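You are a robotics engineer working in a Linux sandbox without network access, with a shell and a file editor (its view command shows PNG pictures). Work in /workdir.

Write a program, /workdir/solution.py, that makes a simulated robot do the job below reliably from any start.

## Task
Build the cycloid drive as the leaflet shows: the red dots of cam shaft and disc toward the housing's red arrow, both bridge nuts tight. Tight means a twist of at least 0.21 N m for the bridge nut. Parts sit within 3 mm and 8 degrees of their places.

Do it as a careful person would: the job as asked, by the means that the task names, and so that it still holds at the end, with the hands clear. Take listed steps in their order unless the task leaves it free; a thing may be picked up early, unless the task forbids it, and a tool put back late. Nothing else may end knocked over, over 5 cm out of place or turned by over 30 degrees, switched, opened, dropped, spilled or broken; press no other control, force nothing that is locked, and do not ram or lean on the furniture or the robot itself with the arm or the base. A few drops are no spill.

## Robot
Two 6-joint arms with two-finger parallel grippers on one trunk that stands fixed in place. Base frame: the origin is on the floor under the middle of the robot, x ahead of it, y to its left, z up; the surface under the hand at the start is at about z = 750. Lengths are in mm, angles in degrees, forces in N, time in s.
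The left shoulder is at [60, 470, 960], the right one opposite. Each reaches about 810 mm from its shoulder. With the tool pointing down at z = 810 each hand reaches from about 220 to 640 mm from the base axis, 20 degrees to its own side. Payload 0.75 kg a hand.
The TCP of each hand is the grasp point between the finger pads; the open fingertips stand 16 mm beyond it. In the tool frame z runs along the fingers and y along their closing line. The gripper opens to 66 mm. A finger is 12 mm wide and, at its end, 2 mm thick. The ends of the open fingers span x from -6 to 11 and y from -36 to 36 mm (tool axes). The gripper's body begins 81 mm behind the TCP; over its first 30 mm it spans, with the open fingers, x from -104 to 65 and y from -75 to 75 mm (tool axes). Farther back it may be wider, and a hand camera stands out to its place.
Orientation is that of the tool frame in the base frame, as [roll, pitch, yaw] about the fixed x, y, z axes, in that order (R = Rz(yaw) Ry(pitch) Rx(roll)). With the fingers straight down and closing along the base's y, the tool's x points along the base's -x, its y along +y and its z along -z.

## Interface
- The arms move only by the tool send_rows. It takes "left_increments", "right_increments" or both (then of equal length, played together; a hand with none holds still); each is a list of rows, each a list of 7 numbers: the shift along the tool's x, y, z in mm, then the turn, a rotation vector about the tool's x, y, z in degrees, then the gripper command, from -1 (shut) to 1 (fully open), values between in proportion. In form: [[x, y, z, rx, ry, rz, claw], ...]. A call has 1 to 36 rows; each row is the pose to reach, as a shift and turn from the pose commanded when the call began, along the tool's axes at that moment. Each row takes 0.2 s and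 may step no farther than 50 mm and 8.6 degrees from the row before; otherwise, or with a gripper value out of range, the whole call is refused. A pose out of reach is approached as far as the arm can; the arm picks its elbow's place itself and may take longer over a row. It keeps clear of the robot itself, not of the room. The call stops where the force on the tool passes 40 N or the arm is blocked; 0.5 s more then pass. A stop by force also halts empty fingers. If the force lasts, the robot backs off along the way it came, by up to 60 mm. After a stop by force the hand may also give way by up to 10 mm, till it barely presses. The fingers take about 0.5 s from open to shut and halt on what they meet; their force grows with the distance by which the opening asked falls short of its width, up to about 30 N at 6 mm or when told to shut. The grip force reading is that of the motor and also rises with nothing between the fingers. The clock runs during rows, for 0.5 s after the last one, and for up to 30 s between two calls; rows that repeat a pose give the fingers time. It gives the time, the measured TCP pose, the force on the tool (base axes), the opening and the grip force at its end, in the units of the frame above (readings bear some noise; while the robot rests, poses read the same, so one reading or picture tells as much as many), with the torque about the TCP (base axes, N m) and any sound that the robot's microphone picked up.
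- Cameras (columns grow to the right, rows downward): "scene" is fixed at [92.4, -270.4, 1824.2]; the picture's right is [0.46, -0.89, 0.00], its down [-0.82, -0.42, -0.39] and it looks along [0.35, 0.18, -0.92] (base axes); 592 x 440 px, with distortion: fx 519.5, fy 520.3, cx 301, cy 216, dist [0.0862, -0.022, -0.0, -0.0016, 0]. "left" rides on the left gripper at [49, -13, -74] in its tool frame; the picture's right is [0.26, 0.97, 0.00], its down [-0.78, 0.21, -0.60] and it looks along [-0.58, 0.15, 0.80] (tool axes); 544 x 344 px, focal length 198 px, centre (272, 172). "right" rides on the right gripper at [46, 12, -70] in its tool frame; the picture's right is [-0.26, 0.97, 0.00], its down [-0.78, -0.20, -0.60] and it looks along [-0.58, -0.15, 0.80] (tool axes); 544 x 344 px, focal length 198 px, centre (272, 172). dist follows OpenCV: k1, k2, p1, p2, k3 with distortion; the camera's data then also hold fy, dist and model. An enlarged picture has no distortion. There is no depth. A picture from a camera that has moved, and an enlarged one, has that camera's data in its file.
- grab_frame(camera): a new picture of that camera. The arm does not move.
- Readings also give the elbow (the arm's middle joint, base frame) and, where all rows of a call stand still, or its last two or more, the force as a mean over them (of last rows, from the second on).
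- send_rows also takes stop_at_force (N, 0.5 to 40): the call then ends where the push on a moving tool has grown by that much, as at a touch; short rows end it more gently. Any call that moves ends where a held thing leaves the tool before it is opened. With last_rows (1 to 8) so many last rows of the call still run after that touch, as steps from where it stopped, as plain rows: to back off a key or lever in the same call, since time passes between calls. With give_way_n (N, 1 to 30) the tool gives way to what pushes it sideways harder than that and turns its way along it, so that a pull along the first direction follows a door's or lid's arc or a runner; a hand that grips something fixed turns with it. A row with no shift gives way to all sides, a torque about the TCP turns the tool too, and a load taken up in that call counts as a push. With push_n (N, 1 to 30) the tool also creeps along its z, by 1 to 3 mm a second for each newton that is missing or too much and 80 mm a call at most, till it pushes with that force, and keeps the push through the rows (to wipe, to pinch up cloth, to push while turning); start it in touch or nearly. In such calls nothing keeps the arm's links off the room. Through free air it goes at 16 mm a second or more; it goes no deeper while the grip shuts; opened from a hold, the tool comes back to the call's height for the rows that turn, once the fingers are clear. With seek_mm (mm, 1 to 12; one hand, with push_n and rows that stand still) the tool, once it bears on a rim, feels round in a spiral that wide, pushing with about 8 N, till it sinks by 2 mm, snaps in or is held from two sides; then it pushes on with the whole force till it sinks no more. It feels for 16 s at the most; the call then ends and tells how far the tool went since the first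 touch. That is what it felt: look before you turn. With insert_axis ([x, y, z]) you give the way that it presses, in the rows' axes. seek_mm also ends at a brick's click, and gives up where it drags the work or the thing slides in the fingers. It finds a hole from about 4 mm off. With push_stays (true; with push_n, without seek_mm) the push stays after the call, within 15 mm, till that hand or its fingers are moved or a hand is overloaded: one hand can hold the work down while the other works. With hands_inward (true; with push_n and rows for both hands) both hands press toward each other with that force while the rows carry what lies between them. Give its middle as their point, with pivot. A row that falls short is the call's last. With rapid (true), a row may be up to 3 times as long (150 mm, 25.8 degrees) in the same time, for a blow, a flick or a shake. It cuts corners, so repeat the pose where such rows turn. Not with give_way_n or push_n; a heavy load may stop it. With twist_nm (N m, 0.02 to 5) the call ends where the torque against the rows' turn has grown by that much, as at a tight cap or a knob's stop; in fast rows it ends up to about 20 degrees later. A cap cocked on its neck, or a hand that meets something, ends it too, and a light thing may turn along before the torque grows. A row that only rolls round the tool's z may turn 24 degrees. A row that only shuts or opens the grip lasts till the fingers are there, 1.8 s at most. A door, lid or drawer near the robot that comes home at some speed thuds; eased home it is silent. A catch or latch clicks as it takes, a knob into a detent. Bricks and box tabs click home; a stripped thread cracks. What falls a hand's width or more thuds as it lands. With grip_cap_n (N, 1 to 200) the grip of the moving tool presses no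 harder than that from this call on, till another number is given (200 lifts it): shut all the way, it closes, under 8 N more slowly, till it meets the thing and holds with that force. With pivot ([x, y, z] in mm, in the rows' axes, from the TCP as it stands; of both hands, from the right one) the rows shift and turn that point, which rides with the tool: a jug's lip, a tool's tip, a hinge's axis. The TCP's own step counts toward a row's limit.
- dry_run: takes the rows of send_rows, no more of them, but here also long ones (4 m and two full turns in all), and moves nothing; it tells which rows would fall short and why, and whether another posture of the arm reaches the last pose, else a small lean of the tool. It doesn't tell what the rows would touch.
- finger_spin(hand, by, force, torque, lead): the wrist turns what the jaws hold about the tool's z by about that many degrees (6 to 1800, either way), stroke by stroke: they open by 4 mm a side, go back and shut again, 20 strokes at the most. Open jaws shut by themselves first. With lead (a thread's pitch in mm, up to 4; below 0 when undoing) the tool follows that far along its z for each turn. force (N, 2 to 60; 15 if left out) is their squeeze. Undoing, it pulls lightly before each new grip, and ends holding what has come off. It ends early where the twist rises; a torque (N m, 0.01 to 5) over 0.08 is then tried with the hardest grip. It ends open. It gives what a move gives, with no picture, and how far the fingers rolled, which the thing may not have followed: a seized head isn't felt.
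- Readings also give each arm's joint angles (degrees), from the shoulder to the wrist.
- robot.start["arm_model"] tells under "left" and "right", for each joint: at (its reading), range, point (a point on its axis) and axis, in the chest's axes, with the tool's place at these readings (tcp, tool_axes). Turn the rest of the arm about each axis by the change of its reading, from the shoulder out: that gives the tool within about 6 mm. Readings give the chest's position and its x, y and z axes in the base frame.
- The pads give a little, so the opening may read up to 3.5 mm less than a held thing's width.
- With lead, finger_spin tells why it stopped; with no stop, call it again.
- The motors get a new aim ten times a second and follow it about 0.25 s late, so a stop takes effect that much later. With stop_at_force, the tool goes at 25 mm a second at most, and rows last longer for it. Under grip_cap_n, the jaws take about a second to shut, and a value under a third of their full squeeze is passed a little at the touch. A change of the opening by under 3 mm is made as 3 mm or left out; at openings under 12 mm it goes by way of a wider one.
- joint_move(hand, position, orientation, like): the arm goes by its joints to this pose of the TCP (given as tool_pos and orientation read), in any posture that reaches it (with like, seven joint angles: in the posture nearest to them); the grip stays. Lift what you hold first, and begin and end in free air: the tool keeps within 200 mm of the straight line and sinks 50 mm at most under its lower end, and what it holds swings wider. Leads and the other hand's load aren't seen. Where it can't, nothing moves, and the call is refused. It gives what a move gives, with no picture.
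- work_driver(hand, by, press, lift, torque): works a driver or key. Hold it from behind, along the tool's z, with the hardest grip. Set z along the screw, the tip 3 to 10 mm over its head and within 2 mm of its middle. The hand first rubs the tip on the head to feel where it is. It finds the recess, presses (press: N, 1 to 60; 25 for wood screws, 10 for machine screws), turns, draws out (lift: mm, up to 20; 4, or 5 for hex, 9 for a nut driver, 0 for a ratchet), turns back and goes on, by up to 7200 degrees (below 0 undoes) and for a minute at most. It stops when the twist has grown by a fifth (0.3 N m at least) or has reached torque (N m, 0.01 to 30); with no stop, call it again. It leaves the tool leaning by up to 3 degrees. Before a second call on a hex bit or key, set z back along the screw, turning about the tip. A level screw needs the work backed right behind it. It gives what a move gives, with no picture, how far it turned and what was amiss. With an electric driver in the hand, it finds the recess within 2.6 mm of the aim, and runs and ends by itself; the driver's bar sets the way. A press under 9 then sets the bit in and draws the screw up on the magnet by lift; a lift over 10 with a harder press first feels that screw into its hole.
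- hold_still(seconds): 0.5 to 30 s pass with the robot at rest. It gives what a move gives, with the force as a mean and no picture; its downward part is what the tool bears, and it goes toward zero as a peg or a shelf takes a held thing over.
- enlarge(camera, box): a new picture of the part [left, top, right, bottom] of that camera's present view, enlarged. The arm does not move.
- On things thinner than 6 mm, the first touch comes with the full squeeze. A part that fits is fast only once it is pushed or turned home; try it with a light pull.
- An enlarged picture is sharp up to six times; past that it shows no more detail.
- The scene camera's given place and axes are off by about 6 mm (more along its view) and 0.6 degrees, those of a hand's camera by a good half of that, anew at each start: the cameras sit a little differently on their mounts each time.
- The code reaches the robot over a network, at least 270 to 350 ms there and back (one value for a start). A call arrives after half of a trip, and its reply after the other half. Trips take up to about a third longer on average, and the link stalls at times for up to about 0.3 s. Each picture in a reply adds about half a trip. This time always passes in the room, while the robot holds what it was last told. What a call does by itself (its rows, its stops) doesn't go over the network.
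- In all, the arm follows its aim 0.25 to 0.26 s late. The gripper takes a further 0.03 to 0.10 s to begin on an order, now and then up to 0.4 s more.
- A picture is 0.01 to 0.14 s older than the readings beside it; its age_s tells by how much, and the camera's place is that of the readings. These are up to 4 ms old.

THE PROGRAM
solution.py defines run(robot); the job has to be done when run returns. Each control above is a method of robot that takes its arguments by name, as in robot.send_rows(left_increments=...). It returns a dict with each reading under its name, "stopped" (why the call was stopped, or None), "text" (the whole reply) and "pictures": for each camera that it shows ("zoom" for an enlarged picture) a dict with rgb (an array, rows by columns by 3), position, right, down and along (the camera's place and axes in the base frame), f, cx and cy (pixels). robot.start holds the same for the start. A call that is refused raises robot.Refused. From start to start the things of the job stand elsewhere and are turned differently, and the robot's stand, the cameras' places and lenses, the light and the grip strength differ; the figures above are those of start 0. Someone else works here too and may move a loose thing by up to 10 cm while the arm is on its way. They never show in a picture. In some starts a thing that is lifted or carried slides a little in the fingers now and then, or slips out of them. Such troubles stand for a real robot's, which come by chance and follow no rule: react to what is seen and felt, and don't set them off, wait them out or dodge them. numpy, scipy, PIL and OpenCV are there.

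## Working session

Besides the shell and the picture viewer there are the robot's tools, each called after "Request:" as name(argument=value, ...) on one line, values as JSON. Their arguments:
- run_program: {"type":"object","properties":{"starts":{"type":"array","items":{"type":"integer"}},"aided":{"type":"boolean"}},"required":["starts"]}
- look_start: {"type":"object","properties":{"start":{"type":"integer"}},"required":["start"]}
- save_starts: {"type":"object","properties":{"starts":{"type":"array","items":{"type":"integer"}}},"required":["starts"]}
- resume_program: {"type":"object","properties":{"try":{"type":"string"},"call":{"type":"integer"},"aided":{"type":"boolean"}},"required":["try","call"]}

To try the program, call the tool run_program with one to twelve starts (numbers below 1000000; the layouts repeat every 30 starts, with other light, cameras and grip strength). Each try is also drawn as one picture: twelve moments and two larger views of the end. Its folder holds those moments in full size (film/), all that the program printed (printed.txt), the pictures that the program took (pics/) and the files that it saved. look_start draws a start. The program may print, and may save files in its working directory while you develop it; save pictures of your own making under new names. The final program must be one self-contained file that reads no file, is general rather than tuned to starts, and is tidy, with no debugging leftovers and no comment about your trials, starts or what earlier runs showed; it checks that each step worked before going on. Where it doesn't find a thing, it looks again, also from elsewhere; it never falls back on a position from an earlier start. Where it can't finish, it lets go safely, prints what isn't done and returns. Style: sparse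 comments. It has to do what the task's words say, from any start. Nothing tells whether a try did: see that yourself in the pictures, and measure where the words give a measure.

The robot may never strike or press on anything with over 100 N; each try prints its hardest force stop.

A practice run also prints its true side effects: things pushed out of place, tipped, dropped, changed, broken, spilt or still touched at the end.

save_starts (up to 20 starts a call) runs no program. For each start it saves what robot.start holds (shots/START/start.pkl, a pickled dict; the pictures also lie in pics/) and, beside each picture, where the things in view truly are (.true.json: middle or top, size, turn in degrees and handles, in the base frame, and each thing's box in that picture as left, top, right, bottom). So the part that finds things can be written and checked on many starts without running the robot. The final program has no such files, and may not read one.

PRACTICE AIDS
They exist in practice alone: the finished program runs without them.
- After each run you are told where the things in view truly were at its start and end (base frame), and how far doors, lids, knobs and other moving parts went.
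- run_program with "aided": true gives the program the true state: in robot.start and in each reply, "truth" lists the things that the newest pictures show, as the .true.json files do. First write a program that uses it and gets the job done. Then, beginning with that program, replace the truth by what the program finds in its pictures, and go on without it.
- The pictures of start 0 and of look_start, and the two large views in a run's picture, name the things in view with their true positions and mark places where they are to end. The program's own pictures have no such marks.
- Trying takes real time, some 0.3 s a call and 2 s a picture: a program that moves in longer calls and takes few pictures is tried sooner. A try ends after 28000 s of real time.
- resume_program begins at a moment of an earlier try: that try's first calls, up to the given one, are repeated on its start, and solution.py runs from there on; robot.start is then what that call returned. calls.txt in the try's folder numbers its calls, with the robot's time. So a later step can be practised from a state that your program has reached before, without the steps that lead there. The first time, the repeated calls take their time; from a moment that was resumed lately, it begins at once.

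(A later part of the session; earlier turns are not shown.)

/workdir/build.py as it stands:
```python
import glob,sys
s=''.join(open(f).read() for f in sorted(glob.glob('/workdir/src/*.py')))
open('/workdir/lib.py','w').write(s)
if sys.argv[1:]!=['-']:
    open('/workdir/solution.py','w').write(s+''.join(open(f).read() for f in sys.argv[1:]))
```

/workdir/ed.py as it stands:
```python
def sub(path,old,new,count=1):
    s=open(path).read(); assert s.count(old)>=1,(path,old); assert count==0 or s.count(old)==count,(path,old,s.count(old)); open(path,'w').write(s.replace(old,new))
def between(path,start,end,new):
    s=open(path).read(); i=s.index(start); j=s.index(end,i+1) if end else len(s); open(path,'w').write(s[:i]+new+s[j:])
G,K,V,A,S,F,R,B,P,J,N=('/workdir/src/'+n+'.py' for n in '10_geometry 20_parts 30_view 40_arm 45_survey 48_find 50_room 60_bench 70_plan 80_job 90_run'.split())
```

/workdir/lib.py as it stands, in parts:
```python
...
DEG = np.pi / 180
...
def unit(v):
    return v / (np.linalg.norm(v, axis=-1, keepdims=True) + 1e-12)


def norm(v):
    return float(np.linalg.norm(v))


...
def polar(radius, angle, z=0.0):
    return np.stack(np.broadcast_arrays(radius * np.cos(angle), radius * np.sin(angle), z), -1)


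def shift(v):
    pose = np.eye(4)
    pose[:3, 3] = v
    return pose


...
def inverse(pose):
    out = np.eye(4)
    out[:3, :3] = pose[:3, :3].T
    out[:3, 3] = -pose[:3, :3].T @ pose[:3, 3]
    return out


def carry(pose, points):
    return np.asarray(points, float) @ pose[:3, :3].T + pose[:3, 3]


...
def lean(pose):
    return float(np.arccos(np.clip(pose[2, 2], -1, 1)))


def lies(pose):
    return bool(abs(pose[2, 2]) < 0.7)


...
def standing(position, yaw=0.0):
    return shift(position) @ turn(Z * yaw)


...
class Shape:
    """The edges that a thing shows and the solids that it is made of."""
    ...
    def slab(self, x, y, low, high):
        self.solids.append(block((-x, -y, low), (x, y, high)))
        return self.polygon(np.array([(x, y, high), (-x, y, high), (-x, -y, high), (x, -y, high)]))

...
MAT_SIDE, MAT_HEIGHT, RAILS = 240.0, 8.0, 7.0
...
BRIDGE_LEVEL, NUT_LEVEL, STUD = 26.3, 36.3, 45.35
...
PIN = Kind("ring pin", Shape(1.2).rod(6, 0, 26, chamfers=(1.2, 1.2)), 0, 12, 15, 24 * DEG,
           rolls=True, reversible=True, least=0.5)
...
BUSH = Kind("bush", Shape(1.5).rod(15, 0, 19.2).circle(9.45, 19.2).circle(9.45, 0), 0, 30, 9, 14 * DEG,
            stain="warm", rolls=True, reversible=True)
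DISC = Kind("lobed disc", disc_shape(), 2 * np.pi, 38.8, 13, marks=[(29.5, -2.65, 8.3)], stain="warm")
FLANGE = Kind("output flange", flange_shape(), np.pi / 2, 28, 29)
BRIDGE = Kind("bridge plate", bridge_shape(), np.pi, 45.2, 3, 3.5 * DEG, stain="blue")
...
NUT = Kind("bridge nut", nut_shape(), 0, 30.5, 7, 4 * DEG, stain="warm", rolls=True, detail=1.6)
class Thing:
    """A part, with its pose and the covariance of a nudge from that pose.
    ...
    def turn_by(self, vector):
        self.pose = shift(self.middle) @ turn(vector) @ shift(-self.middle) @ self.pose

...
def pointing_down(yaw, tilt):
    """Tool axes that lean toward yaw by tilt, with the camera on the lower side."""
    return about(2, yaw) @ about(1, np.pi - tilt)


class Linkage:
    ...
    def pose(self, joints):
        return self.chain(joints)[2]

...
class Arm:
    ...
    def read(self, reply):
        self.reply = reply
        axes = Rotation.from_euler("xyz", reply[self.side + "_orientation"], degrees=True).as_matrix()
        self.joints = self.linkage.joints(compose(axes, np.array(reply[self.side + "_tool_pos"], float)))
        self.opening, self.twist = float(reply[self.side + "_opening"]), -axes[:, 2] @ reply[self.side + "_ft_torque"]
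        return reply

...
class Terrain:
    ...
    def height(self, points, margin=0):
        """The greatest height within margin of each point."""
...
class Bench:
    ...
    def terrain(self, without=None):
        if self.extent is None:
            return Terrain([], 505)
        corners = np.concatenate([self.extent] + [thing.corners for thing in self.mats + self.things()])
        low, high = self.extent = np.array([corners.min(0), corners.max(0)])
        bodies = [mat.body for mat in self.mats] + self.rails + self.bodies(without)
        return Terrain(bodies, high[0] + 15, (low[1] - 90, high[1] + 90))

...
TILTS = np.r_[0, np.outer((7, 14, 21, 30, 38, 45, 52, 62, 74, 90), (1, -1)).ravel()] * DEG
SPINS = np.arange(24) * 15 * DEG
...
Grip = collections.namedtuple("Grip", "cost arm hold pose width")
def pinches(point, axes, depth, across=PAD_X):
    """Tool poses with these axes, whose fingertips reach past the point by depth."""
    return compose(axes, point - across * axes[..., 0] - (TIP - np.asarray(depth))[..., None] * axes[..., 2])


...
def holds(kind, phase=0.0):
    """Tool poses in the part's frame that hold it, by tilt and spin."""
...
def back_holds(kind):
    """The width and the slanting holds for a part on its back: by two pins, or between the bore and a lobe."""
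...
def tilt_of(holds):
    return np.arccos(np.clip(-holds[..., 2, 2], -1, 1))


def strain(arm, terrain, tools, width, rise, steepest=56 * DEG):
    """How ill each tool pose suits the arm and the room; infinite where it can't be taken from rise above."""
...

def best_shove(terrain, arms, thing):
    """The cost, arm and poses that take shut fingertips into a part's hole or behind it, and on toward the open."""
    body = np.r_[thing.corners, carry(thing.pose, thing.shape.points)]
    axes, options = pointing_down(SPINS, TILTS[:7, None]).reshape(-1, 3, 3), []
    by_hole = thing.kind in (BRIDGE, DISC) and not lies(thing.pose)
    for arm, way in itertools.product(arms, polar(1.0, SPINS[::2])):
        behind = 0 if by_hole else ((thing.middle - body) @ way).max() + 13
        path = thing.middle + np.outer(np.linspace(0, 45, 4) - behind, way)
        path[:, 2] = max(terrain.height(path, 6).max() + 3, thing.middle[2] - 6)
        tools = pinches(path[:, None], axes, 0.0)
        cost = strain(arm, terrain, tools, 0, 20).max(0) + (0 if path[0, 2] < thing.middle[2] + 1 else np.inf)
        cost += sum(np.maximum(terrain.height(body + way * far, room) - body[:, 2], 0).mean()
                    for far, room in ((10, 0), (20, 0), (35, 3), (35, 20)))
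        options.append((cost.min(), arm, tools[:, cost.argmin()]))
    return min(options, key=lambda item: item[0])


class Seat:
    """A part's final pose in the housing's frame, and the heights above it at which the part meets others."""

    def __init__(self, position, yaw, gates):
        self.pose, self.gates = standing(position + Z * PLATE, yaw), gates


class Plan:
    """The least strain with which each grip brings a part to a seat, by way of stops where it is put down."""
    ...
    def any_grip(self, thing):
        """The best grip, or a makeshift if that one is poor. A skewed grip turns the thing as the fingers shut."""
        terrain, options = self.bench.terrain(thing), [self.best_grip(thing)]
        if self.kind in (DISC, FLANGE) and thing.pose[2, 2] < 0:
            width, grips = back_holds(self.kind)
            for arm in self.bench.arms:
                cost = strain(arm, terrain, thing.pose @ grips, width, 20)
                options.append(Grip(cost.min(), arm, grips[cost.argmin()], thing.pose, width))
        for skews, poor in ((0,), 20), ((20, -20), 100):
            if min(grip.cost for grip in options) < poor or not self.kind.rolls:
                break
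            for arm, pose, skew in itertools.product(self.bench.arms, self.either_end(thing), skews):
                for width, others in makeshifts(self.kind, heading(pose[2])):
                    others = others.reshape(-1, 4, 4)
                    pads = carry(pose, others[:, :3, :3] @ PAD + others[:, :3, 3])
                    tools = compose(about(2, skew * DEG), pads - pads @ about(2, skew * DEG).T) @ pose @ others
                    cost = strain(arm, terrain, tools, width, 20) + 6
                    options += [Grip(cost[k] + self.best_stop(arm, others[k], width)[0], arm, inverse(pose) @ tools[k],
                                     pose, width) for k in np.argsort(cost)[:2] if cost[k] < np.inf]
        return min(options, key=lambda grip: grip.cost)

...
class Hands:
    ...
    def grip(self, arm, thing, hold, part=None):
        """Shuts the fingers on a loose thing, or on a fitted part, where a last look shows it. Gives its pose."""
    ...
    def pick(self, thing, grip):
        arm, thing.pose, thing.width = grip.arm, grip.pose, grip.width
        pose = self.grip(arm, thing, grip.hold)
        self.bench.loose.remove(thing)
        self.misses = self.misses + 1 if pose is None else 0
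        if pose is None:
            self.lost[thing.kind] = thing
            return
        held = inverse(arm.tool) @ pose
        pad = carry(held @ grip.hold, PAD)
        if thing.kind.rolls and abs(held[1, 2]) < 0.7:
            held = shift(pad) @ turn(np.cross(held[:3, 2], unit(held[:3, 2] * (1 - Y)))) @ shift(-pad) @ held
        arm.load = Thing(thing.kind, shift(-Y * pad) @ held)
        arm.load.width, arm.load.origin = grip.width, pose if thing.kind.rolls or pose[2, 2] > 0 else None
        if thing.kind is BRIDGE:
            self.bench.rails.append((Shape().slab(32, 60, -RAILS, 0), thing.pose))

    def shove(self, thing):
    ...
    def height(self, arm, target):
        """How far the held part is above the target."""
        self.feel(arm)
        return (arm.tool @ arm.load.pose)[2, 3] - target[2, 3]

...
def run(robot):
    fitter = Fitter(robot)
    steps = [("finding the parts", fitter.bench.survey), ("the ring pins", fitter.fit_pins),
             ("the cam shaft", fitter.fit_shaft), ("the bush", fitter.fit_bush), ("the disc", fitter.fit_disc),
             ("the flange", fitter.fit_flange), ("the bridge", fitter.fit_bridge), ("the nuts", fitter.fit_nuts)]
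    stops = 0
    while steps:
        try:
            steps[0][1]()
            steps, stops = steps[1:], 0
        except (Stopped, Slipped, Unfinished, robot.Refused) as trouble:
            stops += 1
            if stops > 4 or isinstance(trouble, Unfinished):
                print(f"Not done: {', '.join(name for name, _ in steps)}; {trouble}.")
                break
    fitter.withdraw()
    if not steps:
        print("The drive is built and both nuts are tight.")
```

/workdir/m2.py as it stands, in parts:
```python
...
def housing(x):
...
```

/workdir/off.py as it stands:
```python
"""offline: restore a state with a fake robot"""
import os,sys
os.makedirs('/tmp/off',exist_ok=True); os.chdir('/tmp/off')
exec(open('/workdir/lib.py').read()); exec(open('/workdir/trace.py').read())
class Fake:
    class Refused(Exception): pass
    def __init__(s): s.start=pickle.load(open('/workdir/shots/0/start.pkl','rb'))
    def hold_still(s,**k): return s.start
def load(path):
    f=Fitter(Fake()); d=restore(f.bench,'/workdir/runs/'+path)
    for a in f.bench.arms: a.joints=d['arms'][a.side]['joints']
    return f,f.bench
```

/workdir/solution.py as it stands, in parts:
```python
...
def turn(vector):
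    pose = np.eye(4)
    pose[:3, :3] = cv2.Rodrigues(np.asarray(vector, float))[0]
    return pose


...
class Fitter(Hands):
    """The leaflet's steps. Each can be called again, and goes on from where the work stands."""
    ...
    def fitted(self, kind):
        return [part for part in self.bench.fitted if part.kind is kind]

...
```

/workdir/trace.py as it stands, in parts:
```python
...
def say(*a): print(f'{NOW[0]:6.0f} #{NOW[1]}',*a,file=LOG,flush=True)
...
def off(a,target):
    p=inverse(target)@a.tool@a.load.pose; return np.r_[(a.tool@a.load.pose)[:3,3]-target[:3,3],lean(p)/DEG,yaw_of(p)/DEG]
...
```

```bash
cd /workdir && python3 - <<'E'
exec(open('ed.py').read())
sub(P,'''        if self.kind in (DISC, FLANGE) and thing.pose[2, 2] < 0:
            width, grips = back_holds(self.kind)
            for arm in self.bench.arms:
                cost = strain(arm, terrain, thing.pose @ grips, width, 20)
                options.append(Grip(cost.min(), arm, grips[cost.argmin()], thing.pose, width))
''','''        spares = []
        if self.kind in (DISC, FLANGE) and thing.pose[2, 2] < 0:
            spares = [(0, *back_holds(self.kind))]
        elif self.kind is BRIDGE:
            spares = [(20 + abs(slide), BRIDGE.width, shift(Y * slide) @ np.concatenate(self.holds[:5, 6::12]))
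                      for slide in range(-48, 49, 8)]
        for arm, (fee, width, grips) in itertools.product(self.bench.arms, spares):
            cost = strain(arm, terrain, thing.pose @ grips, width, 20) + fee
            options.append(Grip(cost.min(), arm, grips[cost.argmin()], thing.pose, width))
''')
sub(J,'''        arm.load.width, arm.load.origin = grip.width, pose if thing.kind.rolls or pose[2, 2] > 0 else None
        if thing.kind is BRIDGE:
            self.bench.rails.append((Shape().slab(32, 60, -RAILS, 0), thing.pose))
''','''        arm.load.width = grip.width
        if thing.kind.rolls or lean(pose) < 5 * DEG and norm(grip.hold[:2, 3]) < 7:
            arm.load.origin = pose
        if thing.kind is BRIDGE and not self.bench.rails:
            self.bench.rails.append((Shape().slab(32, 60, -RAILS, 0), thing.pose))
''')
between(P,'def best_shove','class Seat','''def best_shove(terrain, arms, thing):
    """The cost, arm and poses that take shut fingertips into a part's hole or behind it, and on toward the open."""
    body = np.r_[thing.corners, carry(thing.pose, thing.shape.points)]
    axes, options = pointing_down(SPINS, TILTS[:7, None]).reshape(-1, 3, 3), []
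    holed = thing.kind in (BRIDGE, DISC) and not lies(thing.pose)
    for arm, way, by_hole in itertools.product(arms, polar(1.0, SPINS[::2]), {False, holed}):
        back = (thing.middle - body) @ way
        rear = thing.middle if by_hole else body[back > back.max() - 6].mean(0)
        path = rear + np.outer(np.linspace(0, 45, 4) - 16 * (not by_hole), way)
        path[:, 2] = max(terrain.height(path, 6).max() + 3, rear[2] - 6)
        tools = pinches(path[:, None], axes, 0.0)
        cost = strain(arm, terrain, tools, 0, 20).max(0) + (0 if path[0, 2] < rear[2] + 1 else np.inf)
        cost += sum(np.maximum(terrain.height(body + way * far, room) - body[:, 2], 0).mean()
                    for far, room in ((10, 0), (20, 0), (35, 3), (35, 20)))
        options.append((cost.min() + 3 * (holed and not by_hole), arm, tools[:, cost.argmin()]))
    return min(options, key=lambda item: item[0])


''')
sub(N,"except (Stopped, Slipped, Unfinished, robot.Refused) as trouble:","except Exception as trouble:")
E
python3 build.py -; cat > g16.py <<'E'
exec(open('/workdir/off.py').read())
seats=[Seat(BRIDGE_LEVEL * Z, 0, (STUD - BRIDGE_LEVEL,))]
for p in ('048_start118/state_nogrip2002.pkl','047_start96/state_f681.pkl','048_start136/state_nogrip976.pkl','048_start136/state_nogrip1141.pkl'):
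    f,b=load(p); t=[t for t in b.loose if t.kind is BRIDGE][0]
    if '96' in p:
        ax=t.pose[:3,2]; t.turn_by(unit(np.cross(Z,ax))*9*DEG); t.pose=shift(np.array([534.5,-210,764.2])-t.middle)@t.pose
    g=Plan(b,t,seats,True).any_grip(t); print(p,t.middle,g.cost,g.hold[:3,3])
    c,a,T=best_shove(b.terrain(t),b.arms,t); print(c,a.side,carry(inverse(t.pose)@T[0],[3.3,0,16]),carry(inverse(t.pose)@T[-1],[3.3,0,16]),tilt_of(T[0])/DEG)
f,b=load('047_start96/state_f681.pkl'); b.loose=[t for t in b.loose if t.kind is not BRIDGE]
for kind in (FLANGE,DISC,NUT,PIN,BUSH):
    u=Thing(kind,b.housing.pose@standing([66+kind.radius+1,0,0],0.2)); c,a,T=best_shove(b.terrain(u),b.arms,u); print(kind.name,round(c,1),carry(inverse(u.pose)@T[0],[3.3,0,16]),carry(inverse(u.pose)@T[-1],[3.3,0,16]),tilt_of(T[0])/DEG)
E
python3 g16.py
```

```text
048_start118/state_nogrip2002.pkl [297.92 -90.55 801.6 ] 63.71094680670951 [ 0.   46.9  17.05]
4.7386775162106405 right [-26.3   92.91   2.61] [-9.05 51.43  5.21] 6.9999999999999725
047_start96/state_f681.pkl [ 534.5 -210.   764.2] 55.95675743665758 [-0.  28.7 18.3]
0.2692140514670716 right [-2.12 -0.02  0.34] [-43.06  -1.35  18.98] 7.000000000000024
048_start136/state_nogrip976.pkl [ 469.28 -157.03  755.  ] inf [ 3.3  0.  18.3]
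0.45079742727967625 right [-0. -0.  3.] [-27.67  35.49   3.  ] 7.000000000000024
048_start136/state_nogrip1141.pkl [ 430.49 -199.7   755.  ] 55.20899445854474 [-0.   30.59 18.59]
0.17058624999141167 right [-0. -0.  3.] [-42.13  15.82   3.  ] 0.0
output flange 1.4 [-24.78 -43.33  13.8 ] [-2.15 -4.43 13.8 ] 7.000000000000024
lobed disc 0.2 [ 0. -0.  4.] [ 38.9  -22.63   4.  ] 0.0
bridge nut 9.8 [-14.6  -25.18   3.85] [ 8.03 13.72  3.85] 14.0
ring pin inf [19.45 -0.26 46.8 ] [-25.55  -0.11  46.8 ] 0.0
bush 8.8 [ 0.21 28.42  3.6 ] [  0.06 -16.58   3.6 ] 6.9999999999999725
```

```bash
cd /workdir && cat > t16.py <<'E'

# practice only
START=int(os.getcwd().split('start')[-1]); KK=START%6
DROPS={FLANGE:1 if KK%2 else 0,BRIDGE:0}
_af2=align_flange; YAW=[[6,0,-14,0,-5,0][KK]]
def align_flange(fl,views,others):
    _af2(fl,views,others)
    if YAW and YAW[0]: say('FORCED yaw',YAW[0]); fl.pose=fl.pose@turn(Z*YAW.pop()*DEG)
_ag=Plan.any_grip; SL=[[24,-32,40,-48,48,-40][KK]]
def any_grip(s,t):
    g=_ag(s,t)
    if t.kind is BRIDGE and SL: say('FORCED slide',SL[0]); return g._replace(hold=shift(Y*SL.pop())@g.hold)
    return g
Plan.any_grip=any_grip
_ce=Fitter.cam_error; TO=[1] if KK in (0,3) else []
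def cam_error(s):
    e=_ce(s)
    if TO and s.fitted(FLANGE): TO.pop(); say('FORCED cam error'); return 12*DEG
    return e
Fitter.cam_error=cam_error
E
python3 build.py trace.py t15.py t16.py; python3 -c "import ast;ast.parse(open('/workdir/solution.py').read())"
```

```text
(no output)
```

Request:
run_program(starts=[96,97,104,111,118,137], aided=true)

```text
start 96: the program ran to its end; ended at 1414 s after 737 calls; force stops 0; side effects: none; picture: runs/049_start96/film.png
truly, at the start (base frame, mm): drive housing middle [476.0, -89.0, 786.0], turned -101.0 degrees; ring pin middle [601.0, 300.0, 771.0], turned -31.0 degrees; ring pin middle [506.0, 320.0, 763.0], turned -14.0 degrees; ring pin middle [414.0, 151.0, 771.0], turned -132.0 degrees; ring pin middle [478.0, 139.0, 771.0], turned -21.0 degrees; ring pin middle [386.0, 177.0, 771.0], turned -99.0 degrees; ring pin middle [407.0, 209.0, 771.0], turned 176.0 degrees; ring pin middle [602.0, 237.0, 771.0], turned 102.0 degrees; ring pin middle [376.0, 323.0, 763.0], turned -173.0 degrees; ring pin middle [566.0, 290.0, 771.0], turned -128.0 degrees; cam shaft middle [606.0, 111.0, 786.0], turned -171.0 degrees; bronze bush middle [421.0, 58.0, 764.0], turned 117.0 degrees; lobed disc middle [385.0, -296.0, 767.0], turned -177.0 degrees; output flange middle [439.0, -404.0, 779.0], turned 157.0 degrees; bridge plate middle [580.0, -403.0, 770.0], turned -89.0 degrees; bridge nut middle [386.0, 277.0, 765.0], turned 153.0 degrees
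truly, at the end (base frame, mm): drive housing middle [477.0, -89.0, 786.0], turned -101.0 degrees; ring pin middle [432.0, -81.0, 781.0], turned -54.0 degrees; ring pin middle [516.0, -112.0, 781.0], turned -105.0 degrees; ring pin middle [477.0, -44.0, 781.0], turned -160.0 degrees; ring pin middle [521.0, -82.0, 781.0], turned -78.0 degrees; ring pin middle [448.0, -54.0, 781.0], turned -112.0 degrees; ring pin middle [461.0, -131.0, 781.0], turned 165.0 degrees; ring pin middle [506.0, -55.0, 781.0], turned 74.0 degrees; ring pin middle [492.0, -131.0, 781.0], turned 131.0 degrees; ring pin middle [437.0, -111.0, 781.0], turned -170.0 degrees; cam shaft middle [474.0, -89.0, 796.0], turned -100.0 degrees; bronze bush middle [474.0, -88.0, 786.0], turned 134.0 degrees; lobed disc middle [475.0, -89.0, 786.0], turned -103.0 degrees; output flange middle [476.0, -89.0, 799.0], turned 168.0 degrees; bridge plate middle [477.0, -89.0, 807.0], turned 80.0 degrees; bridge nut middle [386.0, 277.0, 765.0], turned 153.0 degrees
Not done: the nuts; harness ends before the nuts.

start 97: the program ran to its end; ended at 1340 s after 729 calls; force stops 0; side effects: none; picture: runs/049_start97/film.png
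truly, at the start (base frame, mm): drive housing middle [355.0, -151.0, 786.0], turned 173.0 degrees; ring pin middle [394.0, 274.0, 763.0], turned -124.0 degrees; ring pin middle [407.0, 169.0, 771.0], turned -31.0 degrees; ring pin middle [287.0, 156.0, 771.0], turned 126.0 degrees; ring pin middle [360.0, 136.0, 771.0], turned -159.0 degrees; ring pin middle [301.0, 194.0, 771.0], turned 25.0 degrees; ring pin middle [374.0, 103.0, 771.0], turned 17.0 degrees; ring pin middle [337.0, 254.0, 763.0], turned -36.0 degrees; ring pin middle [473.0, 209.0, 771.0], turned 28.0 degrees; ring pin middle [301.0, 229.0, 771.0], turned 145.0 degrees; cam shaft middle [389.0, 31.0, 786.0], turned -26.0 degrees; bronze bush middle [460.0, 14.0, 768.0], turned 81.0 degrees; lobed disc middle [275.0, -383.0, 768.0], turned 94.0 degrees; output flange middle [331.0, -495.0, 779.0], turned 48.0 degrees; bridge plate middle [463.0, -448.0, 770.0], turned -83.0 degrees; bridge nut middle [448.0, 153.0, 765.0], turned 19.0 degrees
truly, at the end (base frame, mm): drive housing middle [355.0, -151.0, 786.0], turned 173.0 degrees; ring pin middle [391.0, -178.0, 781.0], turned -177.0 degrees; ring pin middle [312.0, -138.0, 781.0], turned -82.0 degrees; ring pin middle [401.0, -148.0, 781.0], turned 75.0 degrees; ring pin middle [331.0, -114.0, 781.0], turned 179.0 degrees; ring pin middle [366.0, -195.0, 781.0], turned -13.0 degrees; ring pin middle [360.0, -106.0, 781.0], turned -5.0 degrees; ring pin middle [335.0, -191.0, 781.0], turned -89.0 degrees; ring pin middle [388.0, -120.0, 781.0], turned -10.0 degrees; ring pin middle [314.0, -169.0, 781.0], turned -13.0 degrees; cam shaft middle [356.0, -148.0, 796.0], turned 178.0 degrees; bronze bush middle [356.0, -148.0, 786.0], turned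 75.0 degrees; lobed disc middle [356.0, -148.0, 786.0], turned 174.0 degrees; output flange middle [355.0, -151.0, 799.0], turned -97.0 degrees; bridge plate middle [355.0, -151.0, 807.0], turned -6.0 degrees; bridge nut middle [448.0, 153.0, 765.0], turned 19.0 degrees
Not done: the nuts; harness ends before the nuts.

start 104: the program ran to its end; ended at 1296 s after 700 calls; force stops 0; side effects: none; picture: runs/049_start104/film.png
truly, at the start (base frame, mm): drive housing middle [417.0, -82.0, 786.0], turned -27.0 degrees; ring pin middle [258.0, 139.0, 756.0], turned -89.0 degrees; ring pin middle [378.0, 140.0, 771.0], turned -21.0 degrees; ring pin middle [499.0, 219.0, 771.0], turned -164.0 degrees; ring pin middle [267.0, 262.0, 756.0], turned 90.0 degrees; ring pin middle [343.0, 171.0, 771.0], turned 54.0 degrees; ring pin middle [408.0, 260.0, 771.0], turned -139.0 degrees; ring pin middle [381.0, 325.0, 763.0], turned -113.0 degrees; ring pin middle [288.0, 319.0, 763.0], turned -157.0 degrees; ring pin middle [439.0, 145.0, 771.0], turned 76.0 degrees; cam shaft middle [440.0, 56.0, 778.0], turned 78.0 degrees; bronze bush middle [499.0, 127.0, 768.0], turned -92.0 degrees; lobed disc middle [372.0, -308.0, 768.0], turned 149.0 degrees; output flange middle [363.0, -413.0, 779.0], turned -92.0 degrees; bridge plate middle [463.0, -431.0, 770.0], turned -96.0 degrees; bridge nut middle [271.0, 210.0, 759.0], turned 46.0 degrees
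truly, at the end (base frame, mm): drive housing middle [417.0, -82.0, 786.0], turned -27.0 degrees; ring pin middle [427.0, -125.0, 781.0], turned 173.0 degrees; ring pin middle [375.0, -99.0, 781.0], turned -35.0 degrees; ring pin middle [462.0, -80.0, 781.0], turned -176.0 degrees; ring pin middle [453.0, -109.0, 781.0], turned 137.0 degrees; ring pin middle [374.0, -68.0, 781.0], turned 57.0 degrees; ring pin middle [422.0, -36.0, 781.0], turned -151.0 degrees; ring pin middle [392.0, -43.0, 781.0], turned -155.0 degrees; ring pin middle [396.0, -122.0, 781.0], turned -17.0 degrees; ring pin middle [450.0, -51.0, 781.0], turned 64.0 degrees; cam shaft middle [415.0, -84.0, 796.0], turned -34.0 degrees; bronze bush middle [415.0, -84.0, 786.0], turned -136.0 degrees; lobed disc middle [416.0, -84.0, 786.0], turned -27.0 degrees; output flange middle [417.0, -81.0, 799.0], turned -25.0 degrees; bridge plate middle [417.0, -81.0, 807.0], turned 153.0 degrees; bridge nut middle [271.0, 210.0, 759.0], turned 45.0 degrees
Not done: the nuts; harness ends before the nuts.

start 111: the program ran to its end; ended at 1964 s after 1029 calls; force stops 0; side effects: none; picture: runs/049_start111/film.png
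truly, at the start (base frame, mm): drive housing middle [297.0, -68.0, 786.0], turned -108.0 degrees; ring pin middle [452.0, 245.0, 771.0], turned -52.0 degrees; ring pin middle [281.0, 209.0, 771.0], turned -167.0 degrees; ring pin middle [257.0, 374.0, 756.0], turned 15.0 degrees; ring pin middle [409.0, 201.0, 771.0], turned 179.0 degrees; ring pin middle [386.0, 238.0, 771.0], turned 135.0 degrees; ring pin middle [357.0, 216.0, 771.0], turned 1.0 degrees; ring pin middle [348.0, 374.0, 756.0], turned -9.0 degrees; ring pin middle [248.0, 297.0, 771.0], turned -93.0 degrees; ring pin middle [317.0, 359.0, 771.0], turned -179.0 degrees; cam shaft middle [315.0, 134.0, 786.0], turned 80.0 degrees; bronze bush middle [381.0, 113.0, 765.0], turned -111.0 degrees; lobed disc middle [308.0, -236.0, 768.0], turned -172.0 degrees; output flange middle [288.0, -422.0, 779.0], turned 97.0 degrees; bridge plate middle [435.0, -325.0, 770.0], turned -91.0 degrees; bridge nut middle [395.0, 370.0, 759.0], turned -93.0 degrees
truly, at the end (base frame, mm): drive housing middle [297.0, -68.0, 786.0], turned -108.0 degrees; ring pin middle [343.0, -67.0, 781.0], turned -61.0 degrees; ring pin middle [304.0, -24.0, 781.0], turned 115.0 degrees; ring pin middle [333.0, -96.0, 781.0], turned 150.0 degrees; ring pin middle [256.0, -86.0, 781.0], turned 146.0 degrees; ring pin middle [277.0, -109.0, 781.0], turned 89.0 degrees; ring pin middle [254.0, -54.0, 781.0], turned -33.0 degrees; ring pin middle [307.0, -112.0, 781.0], turned -158.0 degrees; ring pin middle [273.0, -30.0, 781.0], turned -113.0 degrees; cam shaft middle [295.0, -68.0, 796.0], turned -106.0 degrees; bronze bush middle [295.0, -68.0, 786.0], turned -103.0 degrees; lobed disc middle [295.0, -68.0, 786.0], turned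 -108.0 degrees; output flange middle [297.0, -69.0, 799.0], turned 73.0 degrees; bridge plate middle [297.0, -69.0, 807.0], turned -108.0 degrees; bridge nut middle [395.0, 370.0, 759.0], turned -92.0 degrees; bridge nut middle [419.0, 305.0, 765.0], turned 37.0 degrees
Not done: the nuts; harness ends before the nuts.

start 118: the program ran to its end; ended at 1402 s after 723 calls; force stops 0; side effects: none; picture: runs/049_start118/film.png
truly, at the start (base frame, mm): drive housing middle [298.0, -51.0, 786.0], turned -104.0 degrees; ring pin middle [313.0, 245.0, 771.0], turned -11.0 degrees; ring pin middle [419.0, 215.0, 771.0], turned 121.0 degrees; ring pin middle [409.0, 354.0, 771.0], turned -124.0 degrees; ring pin middle [451.0, 258.0, 771.0], turned 150.0 degrees; ring pin middle [265.0, 385.0, 756.0], turned 161.0 degrees; ring pin middle [421.0, 186.0, 771.0], turned 141.0 degrees; ring pin middle [288.0, 356.0, 771.0], turned -149.0 degrees; ring pin middle [246.0, 230.0, 771.0], turned -21.0 degrees; ring pin middle [223.0, 284.0, 763.0], turned 123.0 degrees; cam shaft middle [516.0, 231.0, 759.0], turned -91.0 degrees; bronze bush middle [482.0, 329.0, 764.0], turned 77.0 degrees; lobed disc middle [243.0, -244.0, 766.0], turned 176.0 degrees; output flange middle [292.0, -350.0, 779.0], turned 114.0 degrees; bridge plate middle [426.0, -378.0, 770.0], turned -91.0 degrees; bridge nut middle [395.0, 299.0, 765.0], turned -159.0 degrees
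truly, at the end (base frame, mm): drive housing middle [298.0, -51.0, 786.0], turned -104.0 degrees; ring pin middle [255.0, -41.0, 781.0], turned -39.0 degrees; ring pin middle [343.0, -46.0, 781.0], turned 108.0 degrees; ring pin middle [258.0, -71.0, 781.0], turned -165.0 degrees; ring pin middle [301.0, -6.0, 781.0], turned 61.0 degrees; ring pin middle [311.0, -94.0, 781.0], turned -131.0 degrees; ring pin middle [281.0, -93.0, 781.0], turned 113.0 degrees; ring pin middle [272.0, -15.0, 781.0], turned 167.0 degrees; ring pin middle [336.0, -76.0, 781.0], turned -117.0 degrees; cam shaft middle [295.0, -50.0, 796.0], turned -101.0 degrees; bronze bush middle [295.0, -50.0, 786.0], turned -67.0 degrees; lobed disc middle [296.0, -51.0, 786.0], turned -103.0 degrees; output flange middle [298.0, -51.0, 799.0], turned 166.0 degrees; bridge plate middle [298.0, -52.0, 807.0], turned -103.0 degrees; bridge nut middle [395.0, 299.0, 765.0], turned -159.0 degrees; bridge nut middle [362.0, 213.0, 765.0], turned -2.0 degrees
Not done: the nuts; harness ends before the nuts.

start 137: the program ran to its end; ended at 1421 s after 739 calls; force stops 0; side effects: none; picture: runs/049_start137/film.png
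truly, at the start (base frame, mm): drive housing middle [361.0, -68.0, 786.0], turned -84.0 degrees; ring pin middle [232.0, 242.0, 771.0], turned 9.0 degrees; ring pin middle [261.0, 144.0, 771.0], turned 64.0 degrees; ring pin middle [320.0, 179.0, 771.0], turned -180.0 degrees; ring pin middle [362.0, 155.0, 771.0], turned 175.0 degrees; ring pin middle [242.0, 305.0, 771.0], turned -25.0 degrees; ring pin middle [357.0, 258.0, 771.0], turned 28.0 degrees; ring pin middle [429.0, 264.0, 771.0], turned 128.0 degrees; ring pin middle [244.0, 178.0, 771.0], turned -67.0 degrees; ring pin middle [396.0, 170.0, 771.0], turned -145.0 degrees; cam shaft middle [241.0, 81.0, 786.0], turned -92.0 degrees; bronze bush middle [433.0, 72.0, 768.0], turned 91.0 degrees; lobed disc middle [258.0, -317.0, 768.0], turned -179.0 degrees; output flange middle [343.0, -460.0, 779.0], turned 85.0 degrees; bridge plate middle [419.0, -403.0, 770.0], turned -83.0 degrees; bridge nut middle [279.0, 215.0, 765.0], turned -5.0 degrees
truly, at the end (base frame, mm): drive housing middle [361.0, -68.0, 786.0], turned -84.0 degrees; ring pin middle [358.0, -113.0, 781.0], turned -165.0 degrees; ring pin middle [379.0, -27.0, 781.0], turned 69.0 degrees; ring pin middle [404.0, -79.0, 781.0], turned 170.0 degrees; ring pin middle [329.0, -100.0, 781.0], turned 150.0 degrees; ring pin middle [323.0, -43.0, 781.0], turned -56.0 degrees; ring pin middle [387.0, -105.0, 781.0], turned 5.0 degrees; ring pin middle [316.0, -73.0, 781.0], turned 87.0 degrees; ring pin middle [348.0, -25.0, 781.0], turned -92.0 degrees; ring pin middle [401.0, -49.0, 781.0], turned -154.0 degrees; cam shaft middle [358.0, -69.0, 796.0], turned -84.0 degrees; bronze bush middle [358.0, -69.0, 786.0], turned 66.0 degrees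; lobed disc middle [358.0, -68.0, 786.0], turned -84.0 degrees; output flange middle [360.0, -68.0, 799.0], turned -174.0 degrees; bridge plate middle [360.0, -69.0, 807.0], turned 96.0 degrees; bridge nut middle [279.0, 215.0, 765.0], turned -5.0 degrees
Not done: the nuts; harness ends before the nuts.
```

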